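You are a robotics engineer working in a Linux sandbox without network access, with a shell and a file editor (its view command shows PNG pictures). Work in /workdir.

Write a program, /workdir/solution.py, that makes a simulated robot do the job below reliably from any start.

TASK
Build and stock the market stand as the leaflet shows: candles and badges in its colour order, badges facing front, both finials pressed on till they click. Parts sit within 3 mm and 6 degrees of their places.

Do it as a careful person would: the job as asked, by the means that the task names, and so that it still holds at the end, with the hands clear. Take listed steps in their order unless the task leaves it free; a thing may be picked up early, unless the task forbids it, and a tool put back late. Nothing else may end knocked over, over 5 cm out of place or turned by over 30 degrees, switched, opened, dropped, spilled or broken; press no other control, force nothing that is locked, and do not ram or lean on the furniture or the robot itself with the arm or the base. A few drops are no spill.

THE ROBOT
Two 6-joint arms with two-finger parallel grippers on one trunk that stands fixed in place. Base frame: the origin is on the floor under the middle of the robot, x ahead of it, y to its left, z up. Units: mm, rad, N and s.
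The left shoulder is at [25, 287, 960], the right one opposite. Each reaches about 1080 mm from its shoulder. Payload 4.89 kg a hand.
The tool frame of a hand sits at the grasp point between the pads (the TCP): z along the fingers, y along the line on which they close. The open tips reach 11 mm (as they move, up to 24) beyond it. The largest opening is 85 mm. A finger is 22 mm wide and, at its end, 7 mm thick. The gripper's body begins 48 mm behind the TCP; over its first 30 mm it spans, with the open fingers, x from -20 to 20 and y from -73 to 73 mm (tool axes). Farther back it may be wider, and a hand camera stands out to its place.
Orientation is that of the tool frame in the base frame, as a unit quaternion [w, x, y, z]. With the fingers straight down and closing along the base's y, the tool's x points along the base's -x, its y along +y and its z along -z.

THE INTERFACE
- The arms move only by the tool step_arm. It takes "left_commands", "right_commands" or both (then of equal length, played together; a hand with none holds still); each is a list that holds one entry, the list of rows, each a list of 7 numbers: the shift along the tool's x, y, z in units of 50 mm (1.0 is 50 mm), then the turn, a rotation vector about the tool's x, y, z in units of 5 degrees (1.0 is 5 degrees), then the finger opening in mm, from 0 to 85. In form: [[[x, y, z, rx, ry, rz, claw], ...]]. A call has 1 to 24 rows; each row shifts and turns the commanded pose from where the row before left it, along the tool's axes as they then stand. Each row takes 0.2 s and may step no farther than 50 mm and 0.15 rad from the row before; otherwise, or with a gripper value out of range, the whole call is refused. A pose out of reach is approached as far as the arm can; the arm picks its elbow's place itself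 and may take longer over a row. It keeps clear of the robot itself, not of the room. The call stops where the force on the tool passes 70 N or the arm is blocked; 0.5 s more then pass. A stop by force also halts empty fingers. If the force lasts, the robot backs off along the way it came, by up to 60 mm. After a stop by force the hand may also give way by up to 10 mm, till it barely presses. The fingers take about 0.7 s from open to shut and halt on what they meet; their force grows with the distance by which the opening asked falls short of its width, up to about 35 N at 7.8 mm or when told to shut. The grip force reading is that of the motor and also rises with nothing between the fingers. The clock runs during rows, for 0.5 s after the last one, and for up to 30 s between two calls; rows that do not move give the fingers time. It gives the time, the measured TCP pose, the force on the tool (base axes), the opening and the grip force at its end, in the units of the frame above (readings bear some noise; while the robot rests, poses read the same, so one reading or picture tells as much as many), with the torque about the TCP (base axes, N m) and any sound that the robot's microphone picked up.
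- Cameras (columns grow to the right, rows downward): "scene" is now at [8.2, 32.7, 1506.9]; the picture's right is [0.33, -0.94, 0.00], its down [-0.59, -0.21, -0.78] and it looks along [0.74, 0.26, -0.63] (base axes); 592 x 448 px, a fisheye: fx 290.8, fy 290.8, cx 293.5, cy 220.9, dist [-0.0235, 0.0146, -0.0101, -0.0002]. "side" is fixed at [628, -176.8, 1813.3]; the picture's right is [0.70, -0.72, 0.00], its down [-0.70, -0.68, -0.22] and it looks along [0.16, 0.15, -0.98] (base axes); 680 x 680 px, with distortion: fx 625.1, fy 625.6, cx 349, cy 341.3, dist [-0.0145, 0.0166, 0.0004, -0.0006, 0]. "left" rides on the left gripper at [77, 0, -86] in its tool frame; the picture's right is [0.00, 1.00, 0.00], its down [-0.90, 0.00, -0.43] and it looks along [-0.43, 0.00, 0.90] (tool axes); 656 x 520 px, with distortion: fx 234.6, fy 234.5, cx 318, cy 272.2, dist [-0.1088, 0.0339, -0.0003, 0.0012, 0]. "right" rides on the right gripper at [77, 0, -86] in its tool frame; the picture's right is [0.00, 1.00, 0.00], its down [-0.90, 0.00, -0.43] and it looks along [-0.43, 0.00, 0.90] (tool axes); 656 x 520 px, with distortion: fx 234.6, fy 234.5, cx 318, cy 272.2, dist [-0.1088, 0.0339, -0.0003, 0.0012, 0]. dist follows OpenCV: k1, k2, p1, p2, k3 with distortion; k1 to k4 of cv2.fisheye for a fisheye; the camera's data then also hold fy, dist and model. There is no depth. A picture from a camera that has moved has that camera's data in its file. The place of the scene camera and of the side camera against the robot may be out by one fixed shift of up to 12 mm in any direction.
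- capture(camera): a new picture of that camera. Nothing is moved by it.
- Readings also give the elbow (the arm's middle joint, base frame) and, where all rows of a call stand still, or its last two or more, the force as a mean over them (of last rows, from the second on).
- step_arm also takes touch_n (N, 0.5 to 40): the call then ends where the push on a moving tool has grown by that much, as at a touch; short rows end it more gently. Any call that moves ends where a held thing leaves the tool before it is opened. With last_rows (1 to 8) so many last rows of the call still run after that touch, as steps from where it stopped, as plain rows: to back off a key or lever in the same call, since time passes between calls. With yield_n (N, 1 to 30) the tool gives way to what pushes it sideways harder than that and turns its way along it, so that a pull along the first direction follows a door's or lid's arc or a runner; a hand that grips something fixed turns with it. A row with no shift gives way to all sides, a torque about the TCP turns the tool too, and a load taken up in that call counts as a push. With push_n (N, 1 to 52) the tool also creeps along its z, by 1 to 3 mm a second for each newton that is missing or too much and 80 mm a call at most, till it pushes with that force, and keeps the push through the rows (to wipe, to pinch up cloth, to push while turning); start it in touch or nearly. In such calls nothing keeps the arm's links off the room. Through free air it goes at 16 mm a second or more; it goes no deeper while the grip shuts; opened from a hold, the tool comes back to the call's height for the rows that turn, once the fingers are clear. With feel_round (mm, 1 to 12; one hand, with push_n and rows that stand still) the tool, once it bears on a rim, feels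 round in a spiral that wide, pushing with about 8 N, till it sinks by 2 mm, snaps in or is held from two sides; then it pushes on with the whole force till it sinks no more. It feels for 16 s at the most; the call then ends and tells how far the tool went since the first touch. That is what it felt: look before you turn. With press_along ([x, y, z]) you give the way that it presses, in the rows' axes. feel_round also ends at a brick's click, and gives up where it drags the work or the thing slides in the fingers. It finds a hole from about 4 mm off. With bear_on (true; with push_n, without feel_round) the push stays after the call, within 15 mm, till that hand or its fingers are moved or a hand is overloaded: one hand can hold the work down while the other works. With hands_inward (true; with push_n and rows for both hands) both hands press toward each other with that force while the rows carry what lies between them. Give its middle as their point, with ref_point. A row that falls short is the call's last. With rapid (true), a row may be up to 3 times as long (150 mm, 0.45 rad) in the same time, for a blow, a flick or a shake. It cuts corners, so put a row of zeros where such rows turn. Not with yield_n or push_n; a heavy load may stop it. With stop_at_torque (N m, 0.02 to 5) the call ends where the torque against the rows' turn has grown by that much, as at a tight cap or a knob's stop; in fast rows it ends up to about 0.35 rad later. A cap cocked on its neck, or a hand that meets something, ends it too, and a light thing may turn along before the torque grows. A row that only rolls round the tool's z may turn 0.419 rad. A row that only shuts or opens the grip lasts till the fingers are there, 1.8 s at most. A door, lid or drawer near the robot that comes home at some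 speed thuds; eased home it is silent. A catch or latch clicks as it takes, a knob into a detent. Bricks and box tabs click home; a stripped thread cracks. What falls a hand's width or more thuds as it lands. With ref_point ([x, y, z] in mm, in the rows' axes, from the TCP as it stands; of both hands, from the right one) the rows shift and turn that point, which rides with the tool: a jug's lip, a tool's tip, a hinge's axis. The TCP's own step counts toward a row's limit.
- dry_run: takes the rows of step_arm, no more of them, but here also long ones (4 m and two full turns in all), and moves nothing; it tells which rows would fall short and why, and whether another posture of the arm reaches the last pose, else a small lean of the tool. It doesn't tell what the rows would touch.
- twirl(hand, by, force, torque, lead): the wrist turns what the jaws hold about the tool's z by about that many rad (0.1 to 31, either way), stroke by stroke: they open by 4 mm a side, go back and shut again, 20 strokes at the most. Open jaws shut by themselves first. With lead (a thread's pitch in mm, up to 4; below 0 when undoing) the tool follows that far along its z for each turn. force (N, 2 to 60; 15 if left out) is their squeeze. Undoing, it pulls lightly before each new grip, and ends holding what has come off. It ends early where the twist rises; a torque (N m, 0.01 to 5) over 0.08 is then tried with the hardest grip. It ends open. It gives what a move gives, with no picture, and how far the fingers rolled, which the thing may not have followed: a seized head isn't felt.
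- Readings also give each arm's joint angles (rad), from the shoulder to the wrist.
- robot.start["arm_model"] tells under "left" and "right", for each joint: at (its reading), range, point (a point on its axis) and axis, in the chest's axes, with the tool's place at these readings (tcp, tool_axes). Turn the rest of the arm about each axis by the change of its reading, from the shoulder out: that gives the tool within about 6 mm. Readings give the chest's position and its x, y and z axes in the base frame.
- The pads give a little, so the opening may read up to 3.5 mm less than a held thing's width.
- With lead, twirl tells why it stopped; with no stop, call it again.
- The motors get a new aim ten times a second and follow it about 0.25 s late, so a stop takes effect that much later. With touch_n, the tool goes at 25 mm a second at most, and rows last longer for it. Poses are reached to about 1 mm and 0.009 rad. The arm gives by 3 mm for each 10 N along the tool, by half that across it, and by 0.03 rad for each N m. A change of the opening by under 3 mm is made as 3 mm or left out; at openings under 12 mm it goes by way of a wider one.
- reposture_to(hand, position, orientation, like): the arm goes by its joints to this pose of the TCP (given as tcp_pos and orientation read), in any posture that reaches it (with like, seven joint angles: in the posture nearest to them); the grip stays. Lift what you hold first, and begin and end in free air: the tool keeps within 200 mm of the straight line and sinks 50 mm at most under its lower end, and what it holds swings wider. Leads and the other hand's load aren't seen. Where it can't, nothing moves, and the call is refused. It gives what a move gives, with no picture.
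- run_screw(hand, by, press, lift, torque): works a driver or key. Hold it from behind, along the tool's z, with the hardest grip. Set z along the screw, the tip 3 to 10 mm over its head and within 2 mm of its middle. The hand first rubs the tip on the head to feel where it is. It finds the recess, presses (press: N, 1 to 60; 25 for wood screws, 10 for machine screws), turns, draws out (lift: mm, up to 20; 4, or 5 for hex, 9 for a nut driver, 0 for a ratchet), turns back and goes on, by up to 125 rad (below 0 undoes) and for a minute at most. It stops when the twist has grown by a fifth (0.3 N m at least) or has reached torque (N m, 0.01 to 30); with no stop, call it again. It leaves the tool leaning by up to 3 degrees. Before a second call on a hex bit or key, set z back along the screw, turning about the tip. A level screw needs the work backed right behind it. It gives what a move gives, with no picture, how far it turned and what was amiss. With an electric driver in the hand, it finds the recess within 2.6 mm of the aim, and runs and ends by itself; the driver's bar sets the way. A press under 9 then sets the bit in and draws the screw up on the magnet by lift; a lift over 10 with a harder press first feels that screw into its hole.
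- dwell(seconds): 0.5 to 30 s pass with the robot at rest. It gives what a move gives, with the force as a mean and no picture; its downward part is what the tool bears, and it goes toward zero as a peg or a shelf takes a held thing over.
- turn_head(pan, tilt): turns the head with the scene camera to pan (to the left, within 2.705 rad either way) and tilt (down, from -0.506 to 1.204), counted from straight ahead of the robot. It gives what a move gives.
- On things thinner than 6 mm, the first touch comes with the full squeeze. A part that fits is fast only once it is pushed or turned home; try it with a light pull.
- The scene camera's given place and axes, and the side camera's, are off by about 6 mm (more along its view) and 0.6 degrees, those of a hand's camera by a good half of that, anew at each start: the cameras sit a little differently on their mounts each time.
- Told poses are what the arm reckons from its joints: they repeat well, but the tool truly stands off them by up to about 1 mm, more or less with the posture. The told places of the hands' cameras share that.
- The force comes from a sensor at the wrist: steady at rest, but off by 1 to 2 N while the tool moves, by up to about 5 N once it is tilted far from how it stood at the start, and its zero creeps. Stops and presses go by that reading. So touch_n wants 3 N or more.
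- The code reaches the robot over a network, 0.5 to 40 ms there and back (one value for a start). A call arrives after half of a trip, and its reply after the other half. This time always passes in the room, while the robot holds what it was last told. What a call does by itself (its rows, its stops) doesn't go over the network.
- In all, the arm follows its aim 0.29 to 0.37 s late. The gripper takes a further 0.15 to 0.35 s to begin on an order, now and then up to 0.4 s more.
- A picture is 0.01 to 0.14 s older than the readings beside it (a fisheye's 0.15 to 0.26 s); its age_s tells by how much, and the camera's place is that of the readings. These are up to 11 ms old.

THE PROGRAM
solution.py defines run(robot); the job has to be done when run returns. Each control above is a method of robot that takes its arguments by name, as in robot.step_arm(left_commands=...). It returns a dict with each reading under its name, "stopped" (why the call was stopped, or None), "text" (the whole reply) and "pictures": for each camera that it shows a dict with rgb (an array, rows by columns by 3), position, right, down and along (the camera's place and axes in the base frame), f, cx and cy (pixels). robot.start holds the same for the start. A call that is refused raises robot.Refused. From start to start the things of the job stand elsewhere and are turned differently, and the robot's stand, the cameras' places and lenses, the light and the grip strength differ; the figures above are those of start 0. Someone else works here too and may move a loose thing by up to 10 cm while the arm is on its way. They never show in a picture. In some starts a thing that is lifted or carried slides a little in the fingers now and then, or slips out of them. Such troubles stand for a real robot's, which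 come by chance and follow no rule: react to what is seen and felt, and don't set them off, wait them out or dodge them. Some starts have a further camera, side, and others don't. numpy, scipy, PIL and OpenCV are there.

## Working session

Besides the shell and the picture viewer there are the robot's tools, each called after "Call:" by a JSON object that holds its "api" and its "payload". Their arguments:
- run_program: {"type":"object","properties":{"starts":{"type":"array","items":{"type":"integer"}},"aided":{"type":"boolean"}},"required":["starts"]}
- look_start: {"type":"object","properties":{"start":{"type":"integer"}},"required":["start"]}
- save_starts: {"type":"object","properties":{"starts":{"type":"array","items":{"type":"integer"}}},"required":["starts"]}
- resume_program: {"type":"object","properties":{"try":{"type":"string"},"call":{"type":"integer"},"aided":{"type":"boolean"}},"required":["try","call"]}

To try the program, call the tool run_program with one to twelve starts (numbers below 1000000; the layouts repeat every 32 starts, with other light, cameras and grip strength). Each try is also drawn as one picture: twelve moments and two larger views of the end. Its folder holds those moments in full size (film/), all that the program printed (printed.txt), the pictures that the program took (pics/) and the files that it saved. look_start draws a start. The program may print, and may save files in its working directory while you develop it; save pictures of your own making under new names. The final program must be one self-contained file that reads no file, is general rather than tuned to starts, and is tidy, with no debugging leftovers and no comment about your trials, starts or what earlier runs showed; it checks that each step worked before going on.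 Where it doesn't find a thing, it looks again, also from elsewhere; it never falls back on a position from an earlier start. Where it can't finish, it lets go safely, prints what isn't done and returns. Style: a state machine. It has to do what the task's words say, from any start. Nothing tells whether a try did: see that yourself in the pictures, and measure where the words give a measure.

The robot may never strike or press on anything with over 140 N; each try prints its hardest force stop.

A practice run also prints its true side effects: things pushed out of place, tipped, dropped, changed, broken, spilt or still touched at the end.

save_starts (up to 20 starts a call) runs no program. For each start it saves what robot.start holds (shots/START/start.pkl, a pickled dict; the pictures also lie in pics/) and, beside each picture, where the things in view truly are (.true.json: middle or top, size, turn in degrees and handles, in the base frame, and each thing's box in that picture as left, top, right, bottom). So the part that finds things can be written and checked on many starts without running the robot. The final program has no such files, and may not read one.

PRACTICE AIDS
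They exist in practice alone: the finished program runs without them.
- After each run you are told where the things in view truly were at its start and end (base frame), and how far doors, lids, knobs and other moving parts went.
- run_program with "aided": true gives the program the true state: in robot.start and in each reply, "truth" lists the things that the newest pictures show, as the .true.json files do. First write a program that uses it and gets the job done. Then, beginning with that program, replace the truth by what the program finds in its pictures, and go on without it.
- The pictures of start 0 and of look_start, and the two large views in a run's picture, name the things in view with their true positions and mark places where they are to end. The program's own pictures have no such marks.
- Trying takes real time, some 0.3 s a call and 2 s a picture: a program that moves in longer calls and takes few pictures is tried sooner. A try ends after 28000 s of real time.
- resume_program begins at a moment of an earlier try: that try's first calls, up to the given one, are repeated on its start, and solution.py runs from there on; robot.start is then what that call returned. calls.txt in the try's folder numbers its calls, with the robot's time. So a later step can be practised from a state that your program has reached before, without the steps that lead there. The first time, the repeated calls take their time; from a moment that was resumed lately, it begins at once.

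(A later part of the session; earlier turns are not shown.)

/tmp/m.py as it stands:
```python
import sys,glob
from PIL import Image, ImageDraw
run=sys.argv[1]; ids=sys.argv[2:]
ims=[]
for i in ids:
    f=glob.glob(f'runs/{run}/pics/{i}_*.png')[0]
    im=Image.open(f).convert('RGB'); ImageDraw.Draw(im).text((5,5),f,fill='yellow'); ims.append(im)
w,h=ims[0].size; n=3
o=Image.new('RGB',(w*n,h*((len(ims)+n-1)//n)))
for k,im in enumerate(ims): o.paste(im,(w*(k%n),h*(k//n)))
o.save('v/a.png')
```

View /workdir/v/a.png

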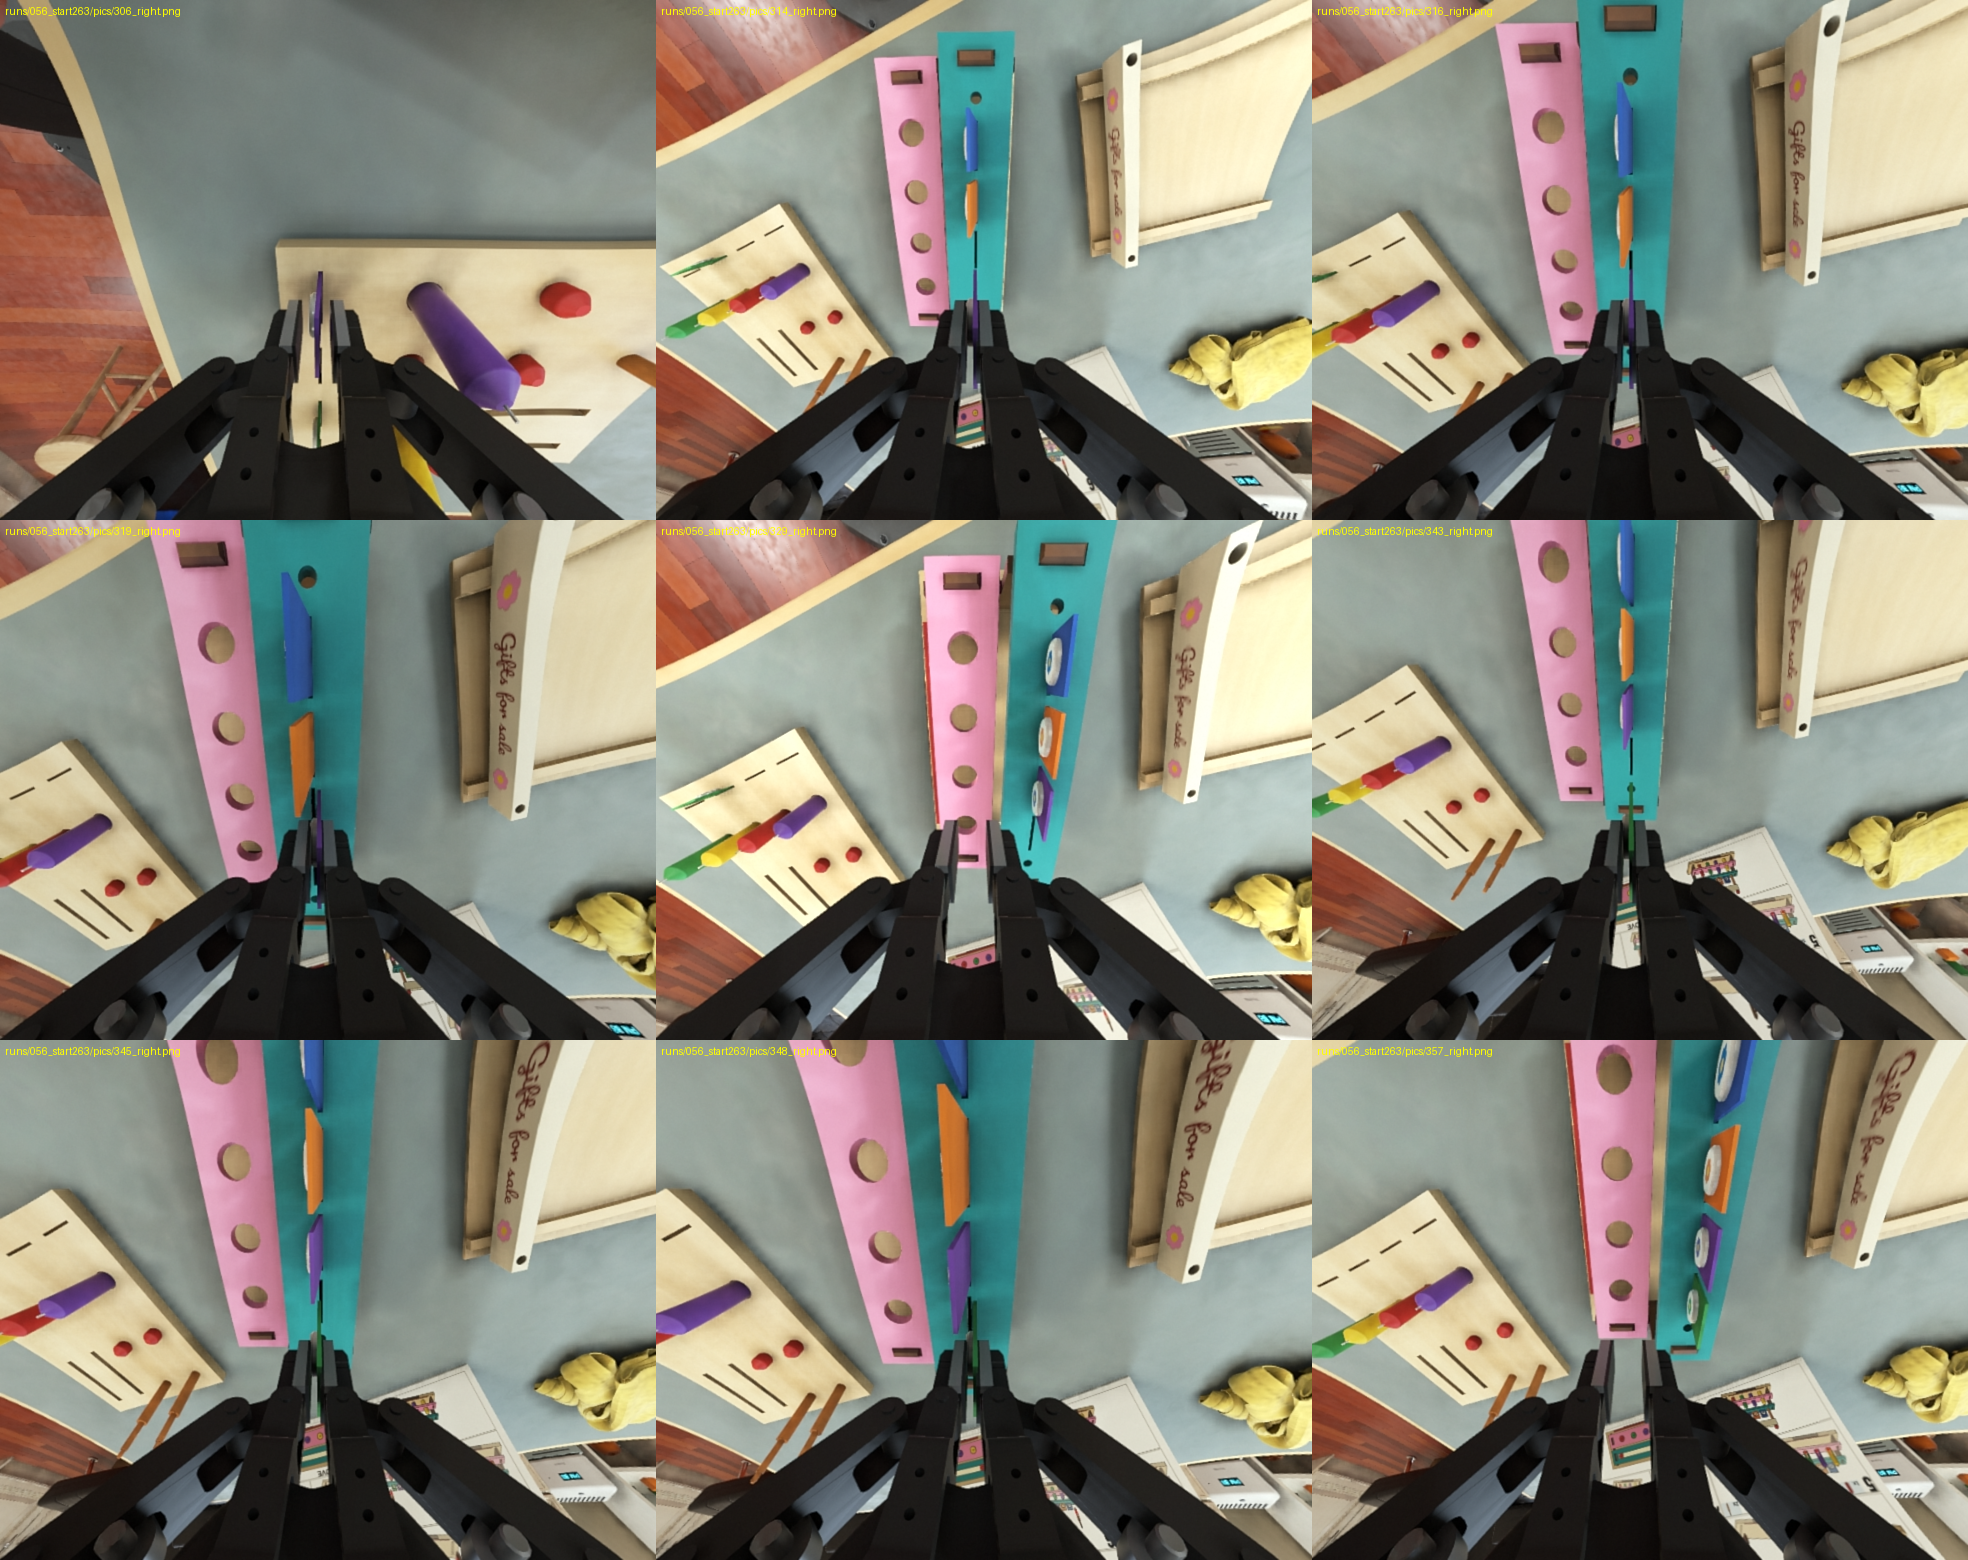

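```bash
cd /workdir; python /tmp/m.py 056_start263 517 522 534 537 539 541 544 547 550 556 560 564
```

```text
(no output)
```

View /workdir/v/a.png

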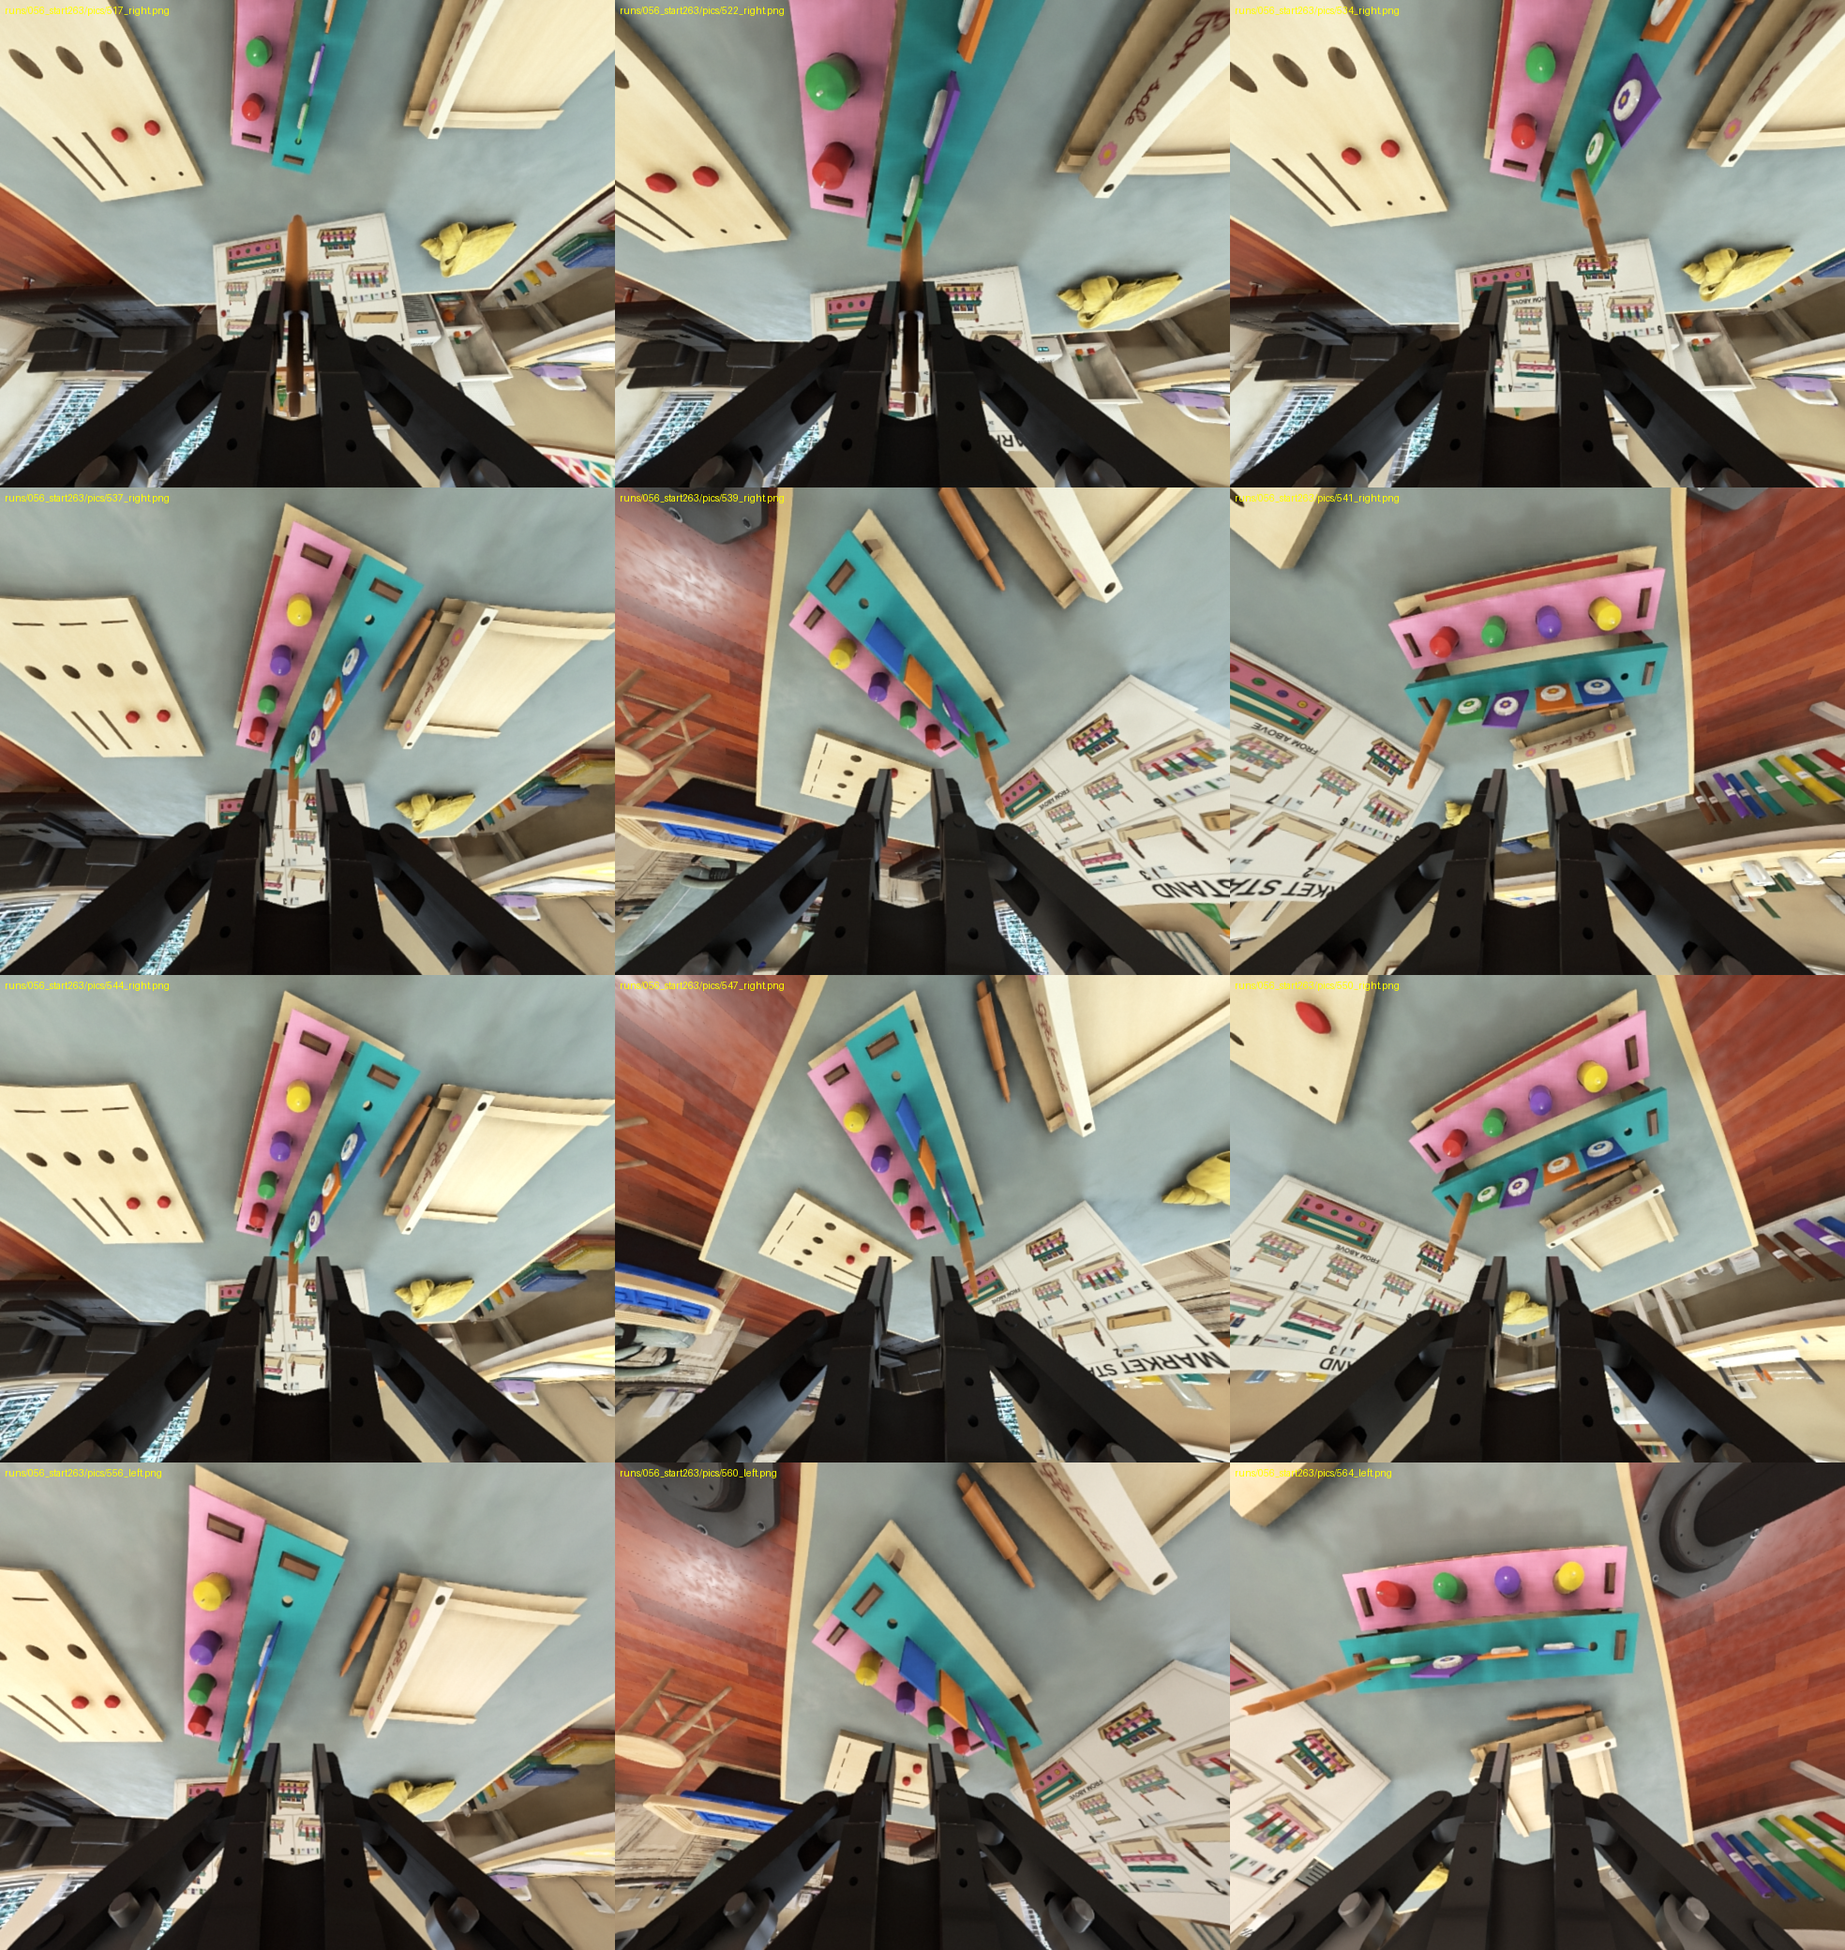

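```bash
cd /workdir; python /tmp/m.py 056_start263 475 489 491 494 504 507 510 517 519; sed -n 470,505p runs/056_start263/calls.txt | tr '\n' ';'; for i in 494 504 507 517 519 522; do cat runs/056_start263/pics/${i}_right.json | tr -d '\n ' | cut -c1-300; echo; done
```

```text
470 684.0 s capture;471 685.8 s step_arm;472 685.8 s capture;473 687.3 s step_arm;474 691.6 s step_arm;475 691.6 s capture;476 693.1 s step_arm;477 694.0 s step_arm;478 694.8 s step_arm;479 696.5 s step_arm;480 698.5 s step_arm;481 700.2 s step_arm;482 702.1 s step_arm;483 703.0 s step_arm;484 704.3 s step_arm;485 705.1 s step_arm;486 705.1 s capture;487 706.7 s step_arm;488 708.1 s step_arm;489 708.2 s capture;490 710.5 s step_arm;491 710.6 s capture;492 714.6 s step_arm;493 714.6 s capture;494 724.3 s step_arm;495 726.6 s step_arm;496 726.6 s capture;497 728.1 s step_arm;498 730.0 s step_arm;499 730.0 s capture;500 733.2 s step_arm;501 733.2 s capture;502 747.2 s step_arm;503 750.5 s step_arm;504 751.4 s step_arm;505 755.1 s step_arm;{"position":[611.2,132.7,1006.1],"right":[0.5823,0.813,-0.0027],"down":[0.681,-0.4861,0.5477],"along":[0.4439,-0.3207,-0.8367],"f":234.6,"cx":318.0,"cy":272.2,"fy":234.5,"dist":[-0.1088,0.0339,-0.0003,0.0012,0],"model":"radial","age_s":0.037}

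{"position":[577.4,88.0,1075.9],"right":[0.5825,0.8128,0.0056],"down":[0.6758,-0.4882,0.5522],"along":[0.4517,-0.3178,-0.8337],"f":234.6,"cx":318.0,"cy":272.2,"fy":234.5,"dist":[-0.1088,0.0339,-0.0003,0.0012,0],"model":"radial","age_s":0.033}

{"position":[820.1,-222.6,967.3],"right":[-0.028,0.9996,-0.0048],"down":[0.6427,0.0218,0.7657],"along":[0.7655,0.0183,-0.6431],"f":234.6,"cx":318.0,"cy":272.2,"fy":234.5,"dist":[-0.1088,0.0339,-0.0003,0.0012,0],"model":"radial","age_s":0.019}

{"position":[755.5,18.5,1124.8],"right":[0.1004,0.995,-0.0009],"down":[0.6406,-0.0639,0.7652],"along":[0.7613,-0.0774,-0.6438],"f":234.6,"cx":318.0,"cy":272.2,"fy":234.5,"dist":[-0.1088,0.0339,-0.0003,0.0012,0],"model":"radial","age_s":0.05}

{"position":[754.9,18.0,1008.9],"right":[0.1002,0.995,-0.0002],"down":[0.64,-0.0642,0.7657],"along":[0.7618,-0.0768,-0.6433],"f":234.6,"cx":318.0,"cy":272.2,"fy":234.5,"dist":[-0.1088,0.0339,-0.0003,0.0012,0],"model":"radial","age_s":0.044}

{"position":[754.2,23.7,978.7],"right":[0.1002,0.995,-0.0076],"down":[0.6382,-0.0584,0.7676],"along":[0.7634,-0.0818,-0.6408],"f":234.6,"cx":318.0,"cy":272.2,"fy":234.5,"dist":[-0.1088,0.0339,-0.0003,0.0012,0],"model":"radial","age_s":0.03}
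```

View /workdir/v/a.png

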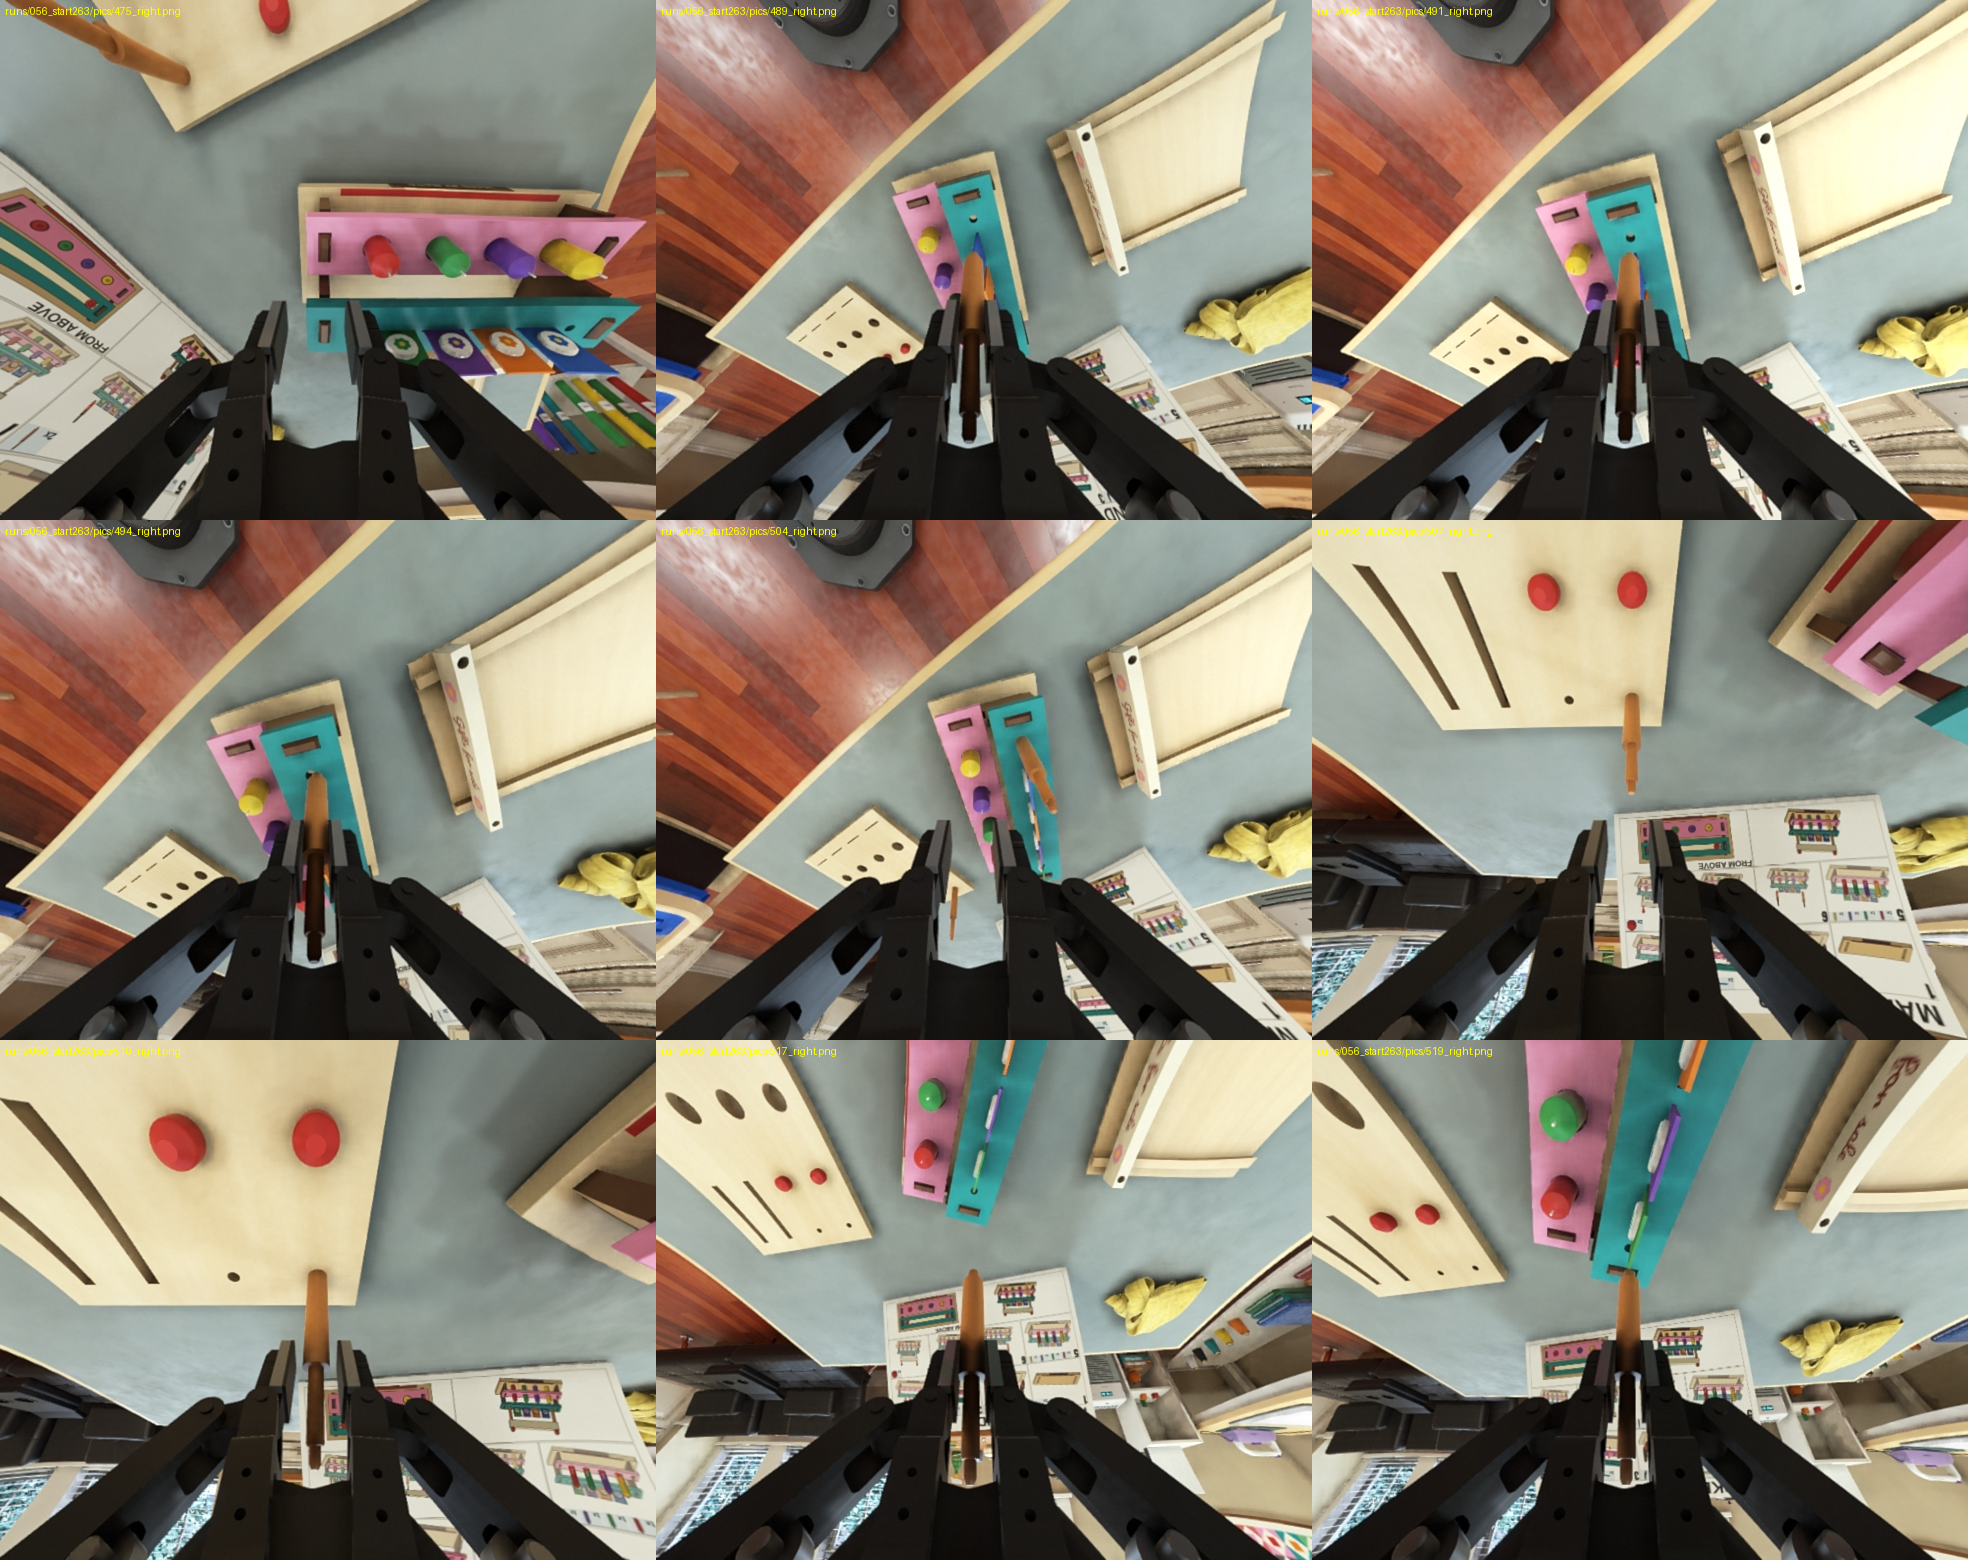

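```bash
cd /workdir; for i in 522 534 537; do cat runs/056_start263/pics/${i}_right.json | tr -d '\n ' | cut -c1-150; echo; done; sed -n 1,260p src/f_plan.py; cat swap.py; ls runs/056_start263/film
```

```text
{"position":[754.2,23.7,978.7],"right":[0.1002,0.995,-0.0076],"down":[0.6382,-0.0584,0.7676],"along":[0.7634,-0.0818,-0.6408],"f":234.6,"cx":318.0,"cy

{"position":[748.0,-31.9,1044.4],"right":[0.0991,0.9951,0.0002],"down":[0.6352,-0.0634,0.7698],"along":[0.766,-0.0762,-0.6383],"f":234.6,"cx":318.0,"c

{"position":[620.6,13.8,1056.2],"right":[-0.0008,1.0,-0.0046],"down":[0.7021,0.0037,0.7121],"along":[0.7121,-0.0027,-0.7021],"f":234.6,"cx":318.0,"cy"

# ---------------------------------------------------------------------------
# Planning: clearance, grips and routes
# ---------------------------------------------------------------------------

FAR = 30.0                      # wider gaps count as this wide
TILTS = (-20, -10, 0, 8, 16, 24, 32, 40, 48)
PAD_WIDTH = 22.0
FIRST_LIFT = 18.0               # frees a part from its place in the tray or on the rack
SAG = 30.0                      # how far a part may slide down in the fingers unseen
SHELF_FRONT = np.array([0, -54, 61.0])      # the lower shelf's front edge, with its play and the arm's give taken up
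STANDOFF = shift(y=-22, z=45)               # from there to where the fingers wait, in the base's axes


def box_set(solids):
    """Middles, axes and half sizes, in the base frame, of all the boxes of some solids."""
    return (np.vstack([carry(T, boxes[:, :3]) for T, boxes in solids]),
            np.vstack([np.broadcast_to(T[:3, :3].T, (len(boxes), 3, 3)) for T, boxes in solids]),
            np.vstack([boxes[:, 3:] for _, boxes in solids]))


def obstacles_of(things, but=None, table=True):
    return box_set([TABLE] * table + [thing.solid() for thing in things if thing is not but])


def gaps(solids, obstacles):
    """For each box of the obstacles, the gap to the nearest box of the solids; below 0 where they overlap."""
    (middle_a, axes_a, half_a), (middle_b, axes_b, half_b) = box_set(solids), obstacles
    apart = middle_b[None] - middle_a[:, None]
    outside = np.maximum(np.abs(np.einsum("jkl,ijl->ijk", axes_b, apart)) - half_b, 0)
    i, j = np.nonzero(np.linalg.norm(outside, axis=2) - np.linalg.norm(half_a, axis=1)[:, None] < FAR)
    crossed = np.cross(axes_a[i][:, :, None], axes_b[j][:, None]).reshape(-1, 9, 3)
    ways = unit(np.concatenate([axes_a[i], axes_b[j], crossed + 1e-6 * EZ], 1))
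    room = (np.abs(ways @ apart[i, j, :, None]) - np.abs(ways @ axes_a[i].transpose(0, 2, 1)) @ half_a[i, :, None]
            - np.abs(ways @ axes_b[j].transpose(0, 2, 1)) @ half_b[j, :, None])
    result = np.full(len(middle_b), FAR)
    np.minimum.at(result, j, room.max((1, 2), initial=-np.inf))
    return result


class Grip:
    """The tool's pose in a part's axes, the width between the pads, and what speaks against it."""

    def __init__(self, T, width, cost, slack, grounded=False):
        self.pose, self.width, self.opening, self.cost = T, width, width + slack, cost
        self.grounded = grounded        # the finger tips have to scrape what the part lies on

    def squared(self, held):
        """A part's pose in the tool once the pads have squared and centred it."""
        swing = pose(axes=spin(np.cross(held[:3, :3] @ self.pose[:3, 1], EY)))
        square = pose(PAD_MIDDLE) @ swing @ pose(-PAD_MIDDLE) @ held
        return shift(y=-(square @ self.pose)[1, 3]) @ square


class Handling:
    """How a kind of part is held and seated.

    A hold is a pose in the part's axes, at the lowest height of the finger tips, with the height
    over it where the pads should bear, and a cost. The part looks the same after each of its
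    turns. It may land on ledges at some heights over its seat; the first is the rim, on which
    it rests squarely when shifted by beside. The hand is clear of it once it has risen by clear.
    """

    def __init__(self, kind, holds, width, turns, ledges, beside, clear, slacks=(9,), tilts=TILTS):
        self.kind, self.ledges, self.beside, self.clear = kind, ledges, beside, clear
        self.turns = np.array([turn(EZ, 360.0 * i / turns) for i in range(turns)])
        self.grips, body = [], box_set([(np.eye(4), SHAPES[kind].boxes)])
        for (hold, bearing, cost), tilt, flip in itertools.product(holds, tilts, (0, 180) if turns == 1 else (0,)):
            T = hold @ turn(EZ, flip) @ self.over_hold(width, bearing, tilt)
            cost += ((tilt - 8) / (24 if tilt > 8 else 18)) ** 2
            if gaps([(T, HAND_BODY)], body).min() > 3:
                self.grips += [Grip(T, width, cost + 2 * (slacks[0] - slack), slack) for slack in slacks]

    @staticmethod
    def over_hold(width, bearing, tilt):
        """The tool's pose over a hold, with the pads' lowest corner level with it and their middle over it."""
        t, tip = np.radians(max(abs(tilt), 0.01)), finger_reach(width)
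        behind = bearing * np.tan(t)
        ahead = min(bearing / np.tan(t), PAD_WIDTH / np.cos(t) - behind)
        along = (behind - ahead) / 2 - tip * np.sin(t) + PAD_WIDTH / 2 * np.cos(t)
        return tool_pose((np.sign(tilt) * along, 0, tip * np.cos(t) + PAD_WIDTH / 2 * np.sin(t)), 0, tilt)

    def grips_at(self, T):
        """The grips on a part at the pose T: the usual ones where it stands upright, else pinches from above."""
        if lean_of(T) < 6:
            return self.grips
        grips, up, body = [], T[2, :3], box_set([(np.eye(4), SHAPES[self.kind].boxes)])
        for point, axis, width, bearings, cost in PINCHES[self.kind]:
            if abs(up @ axis) > 0.7:
                continue
            over = unit(up - (up @ axis) * axis)
            hold = pose(point, np.c_[np.cross(axis, over), axis, over])
            for bearing, tilt, flip in itertools.product(bearings, range(-72, 49, 8), (0, 180)):
                tool = hold @ shift(z=-bearing) @ turn(EZ, flip) @ self.over_hold(width, bearing, tilt)
                grounded = bearing < 1          # then only the pads' corners get a hold, so the tool has to tilt
                awkward = cost + 5 / (bearing + 1) + (tilt / 60) ** 2 + (grounded and abs(tilt) < 12)
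                fits = gaps([(tool, np.vstack([finger_boxes(width + 2), HAND_BODY]))], body).min() > 0.3
                if fits and (tilt or not grounded):
                    grips.append(Grip(tool, width, awkward, 10.0, grounded))
        return grips

    def rise(self, T, tools):
        """How far the hand has to rise from these poses to be clear of a part at the pose T."""
        if T[..., 2, 2].min() > np.cos(np.radians(6)):
            return self.clear
        return np.maximum(self.clear, carry(T, SHAPES[self.kind].corners)[:, 2].max() + 35 - tools[..., 2, 3])

    def strains(self, hand, T, grip):
        """The tool's poses for a grip on each turn of a part at T, and their strain there and on the way up."""
        tools = T @ self.turns @ grip
        raised = tools.copy()
        raised[..., 2, 3] += self.rise(T, tools)
        return tools, np.maximum(hand.strain(tools), hand.strain(raised))


def holds_along(floor, bearing):
    return [(shift(x, 0, floor), bearing, (x / 45) ** 2) for x in (0, -25, 25, -50, 50, -75, 75)]


HANDLING = {handling.kind: handling for handling in (
    Handling("base", [(shift(x, 0, 14.5) @ turn(EZ, 90), 2.5, 0) for x in (-140, 140)], 20, 1, (), None, 25,
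             slacks=(3,), tilts=(0,)),
    Handling("side", [(shift(10, 0, 42), 15, 0), (shift(30, 0, 56), 15, 0.8), (shift(-24, 0, 22), 15, 1.2)],
             9, 1, (12,), (0, 5.5), 66),
    Handling("candle shelf", holds_along(1.5, 6), 54, 2, (16,), (5, 0), 35),
    Handling("badge shelf", holds_along(1.5, 6), 54, 2, (16,), (5, 0), 35),
    Handling("badge", [(shift(0, -2, 21), 9, 0)], 6, 1, (9,), (0, 3.5), 45, slacks=(9, 5.5)),
    Handling("candle", [(shift(z=55), 12, 0)], 22, 24, (48,), (0, 4.5), 60),
    Handling("post", [(shift(z=60), 13, 0), (shift(z=68), 9, 0.5)], 14, 24, (11,), (0, 4.5), 72),
    Handling("sign", holds_along(14, 11), 16, 2, (46, 37), (0, 4.5), 58),
    Handling("finial", [(shift(z=2.5), 5.5, 0)], 20, 24, (9,), None, 30),
)}


# Where a fallen part can be pinched: point, closing line, width, heights of the point over the finger tips, cost.
PINCHES = {
    "side": [((10, 0, 57), EY, 9, (15,), 0), ((30, 0, 71), EY, 9, (15, 8), 0), ((-30, 0, 42), EY, 9, (15,), 0.5),
             ((30, 0, 70), EX, 60, (3, 8), 0), ((30, 0, 93), EX, 26, (3, 6), 1), ((-30, 0, 57), EX, 26, (3, 6), 2)],
    "candle shelf": [((x, 0, 6), EY, 54, (4.5, 2.5), abs(x) / 45) for x in (0, -40, 40)],
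    "badge shelf": [((x, 0, 6), EY, 54, (4.5, 2.5), abs(x) / 45) for x in (0, -40, 40)],
    "badge": [((0, -2, 30), EY, 6, (8,), 0), ((0, 0, 28), EZ, 56, (3.5, 0.1), 4)]
             + [((0, 0, z), EX, 36, (3.5, 0.1), 2 + abs(z - 30) / 8) for z in (30, 20, 40)],
    "candle": [((0, 0, z), EY, 22, (9, 5), 0) for z in (68, 62)],
    "post": [((0, 0, z), EY, 14, (5.5, 3.5), 0) for z in (72, 55)] + [((0, 0, 100), EY, 8, (10, 4), 2)],
    "sign": [((x, 0, z), EY, 16, (10, 5), abs(x) / 45 + (z - 22) / 8) for x in (0, -40, 40) for z in (22, 28)]
            + [((x, 0, 18), EZ, 36, (6.5,), abs(x) / 45) for x in (0, -40, 40)],
    "finial": [((0, 0, 8), EY, 20, (7, 4), 0), ((0, 0, 9.75), EZ, 19.5, (6, 3), 1)],
}


def crowding(hand, tool, opening, obstacles):
    """A cost for what stands near the hand at a pose; endless where it would touch."""
    gap = gaps(hand.solids(tool, opening), obstacles)
    return ((np.maximum(8 - gap, 0) / 5) ** 2).sum() if gap.min() > 0.5 else np.inf


def roomiest(hand, tools, costs, opening, obstacles):
    """The cost and the index of the best of some tool poses, with their crowding counted in."""
    best = (np.inf, 0)
    for i in np.argsort(costs):
        if costs[i] >= best[0]:
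            break
        best = min(best, (costs[i] + crowding(hand, tools[i], opening, obstacles), i))
    return best


def free_slant(hand, tool, opening, load, clear, obstacles):
    """The slant of a free way for the hand down to a pose, and up from there with the load; None if there is none."""
    for slant in (0, 20, -20, 40, -40):
        over = way_out(tool, slant) * clear
        moves = [pose(share * over + z * EZ) for share in (0, 0.5) for z in (0, FIRST_LIFT)][1:]
        moves += [pose(over + z * EZ) for z in range(0, 181, 20)]
        if (gaps([solid for move in moves for solid in hand.solids(move @ tool, opening)], obstacles).min() > 0.5
                and gaps([(move @ load[0], load[1]) for move in moves], obstacles).min() > -1):
            return slant
    return None


class Plan:
    """Which hand takes a part with which grip and slant, and with which of its turns it is taken and seated."""

    def __init__(self, cost, part, hand, grip, slant=0, pick_turn=np.eye(4), seat_turn=np.eye(4)):
        self.cost, self.part, self.hand, self.grip, self.slant = cost, part, hand, grip, slant
        self.pick_turn, self.seat_turn, self.clear = pick_turn, seat_turn, HANDLING[part.kind].clear


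def plan_move(part, start, seat, hands, things):
    """The best plan that brings a part from the pose start to the pose seat, or None."""
    handling, options, best = HANDLING[part.kind], [], None
    grips = handling.grips_at(start) + (handling.grips_at(seat) if lean_of(start) > 150 else [])
    poses = np.array([grip.pose for grip in grips]).reshape(-1, 1, 4, 4)
    for hand in hands:
        ends = [handling.strains(hand, T, poses) for T in (start, seat)]
        least = np.array([grip.cost for grip in grips]) + sum(strains.min(1) for _, strains in ends)
        options += [(least[i], hand, grips[i], [(tools[i], strains[i]) for tools, strains in ends])
                    for i in np.nonzero(np.isfinite(least))[0]]
    obstacles = obstacles_of(things, but=part)
    for least, hand, grip, ends in sorted(options, key=lambda option: option[0]):
        if least >= (best.cost if best else np.inf):
            break
        cost_a, a = roomiest(hand, *ends[0], grip.opening, obstacles)
        cost_b, b = roomiest(hand, *ends[1], grip.opening, obstacles) if cost_a < np.inf else (np.inf, 0)
        if grip.cost + cost_a + cost_b >= (best.cost if best else np.inf):
            continue
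        load = start, part.shape.boxes
        slant = 0 if part.parent else free_slant(hand, ends[0][0][a], grip.opening, load, handling.clear, obstacles)
        if slant is not None:
            best = Plan(grip.cost + cost_a + cost_b, part, hand, grip, slant, handling.turns[a], handling.turns[b])
            best.clear = handling.rise(start, ends[0][0][a])
    return best


def resting_poses(part, stances, near, things, room_at):
    """Poses for laying a part on the free table in one of the stances, the nearest places first."""
    spots = level_grid((660, 900), (-460, 461), 40.0, TABLE_Z).reshape(-1, 3)
    obstacles, taken = obstacles_of(things, but=part, table=False), []
    for spot in spots[np.argsort(np.linalg.norm(spots - near, axis=1))]:
        if room_at(spot) < 40 or any(np.linalg.norm(spot - other) < 100 for other in taken):
            continue
        for stance in stances:
            corners = carry(stance, part.shape.corners)
            T = pose(spot - (*carry(stance, part.shape.middle)[:2], corners[:, 2].min())) @ stance
            if room_at(carry(T, part.shape.corners)).min() > 15 and gaps([(T, part.shape.boxes)], obstacles).min() > 25:
                taken.append(spot)
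                yield T


def plan_turn_over(part, seats, hands, things, room_at):
    """A plan and a goal for laying a fallen part down afresh, so that it can be taken to one of the seats."""
    upright, flat, tipped = [np.eye(4)], [turn(EX, -90), turn(EX, 90)], [turn(EY, 90)]
    lying = {"side": flat, "badge": flat, "post": tipped,
             "candle shelf": upright, "badge shelf": upright}.get(part.kind, tipped + upright)
    stances = [turn(EZ, yaw) @ stance for yaw in range(0, 360, 30) for stance in lying]
    options = []
    for goal in itertools.islice(resting_poses(part, stances, (720, 0, TABLE_Z), things, room_at), 120):
        plan = plan_move(part, part.world(), shift(z=3) @ goal, hands, things)     # the finger tips may land first
        onward = [plan_move(part, goal, seat, hands, things) for seat in seats] if plan else []
        if any(onward):
            options.append((plan.cost + 2 * min(each.cost for each in onward if each), plan, goal))
        if len(options) == 8:
            break
    return min(options, key=lambda option: option[0], default=(0, None, None))[1:]


def fingers_at(point, yaw, tilt):
    """The tool's pose with the middle of the shut fingers' tips at a point."""
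    return tool_pose(point, yaw, tilt) @ shift(z=-finger_reach(0))


def plan_press(part, hands, things):
    """The hand and the pose with which the shut fingers rest on top of a part."""
    boxes, obstacles = part.shape.boxes, obstacles_of(things, but=part)
    top = carry(part.world(), max(boxes[:, :3] + boxes[:, 3:] * EZ, key=lambda point: point[2]))
    yaws, tilts = np.array(list(itertools.product(range(-180, 180, 15), range(0, 40, 5)))).T
    tools = np.array([fingers_at(top, yaw, tilt) for yaw, tilt in zip(yaws, tilts)])
    options = {hand: roomiest(hand, tools, hand.strain(shift(z=12) @ tools) + (tilts / 6) ** 2, 0, obstacles)
               for hand in hands}
    hand = min(options, key=options.get)
    if options[hand][0] == np.inf:
        raise Trouble("no hand reaches the top of the part")
    return hand, tools[options[hand][1]]
# swap.py RUN CALL: replay a run with its own code, and go on with the code in src from that call
import sys,glob
run,call=sys.argv[1],int(sys.argv[2])
old=open(f'/workdir/runs/{run}/solution.py').read()
new=''.join(open(f).read() for f in sorted(glob.glob('/workdir/src/*.py')))
old+=f'''
RESUME = ({run!r}, {call})
NEW_SOURCE = {new!r}
_dump = Recorder.dump
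def _swap(s, x):
    _dump(s, x)
    if CLOCK['calls'] + 1 == {call} and s.i:
        import gc
        G = globals(); olds = {{v: k for k, v in G.items() if isinstance(v, type) and v.__module__ == G['__name__'] and k not in ('Recorder', 'Trouble')}}
        objs = [o for o in gc.get_objects() if type(o) in olds]; keep = G['run']
        exec(compile(NEW_SOURCE, 'new', 'exec'), G); G['run'] = keep
        for o in objs:
            o.__class__ = G[olds[type(o)].replace('DropJob', 'Job')]
            if isinstance(o, Thing): o.shape = SHAPES[o.kind]
        Job.unread = set()
        log('SWAPPED')
Recorder.dump = _swap
'''
open('/workdir/solution.py','w').write(old)
if len(sys.argv)>3:
    pairs=[(sys.argv[i],int(sys.argv[i+1])) for i in range(1,len(sys.argv),2)]
    T={p:float(next(l for l in open(f'/workdir/runs/{p[0]}/calls.txt') if l.split()[0]==str(p[1])).split()[1]) for p in pairs}
    old=old.replace(f"CLOCK['calls'] + 1 == {call} and","CLOCK['calls'] + 1 == RESUME[1] and")+f'''
_run = run
def run(robot):
    global RESUME
    T = {T!r}
    RESUME = min(T, key=lambda p: abs(T[p] - robot.start['t']))
    _run(robot)
'''
    open('/workdir/solution.py','w').write(old); print(T)
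00_0s.png
01_38s.png
02_84s.png
03_126s.png
04_178s.png
05_261s.png
06_328s.png
07_455s.png
08_625s.png
09_779s.png
10_909s.png
11_1059s.png
```

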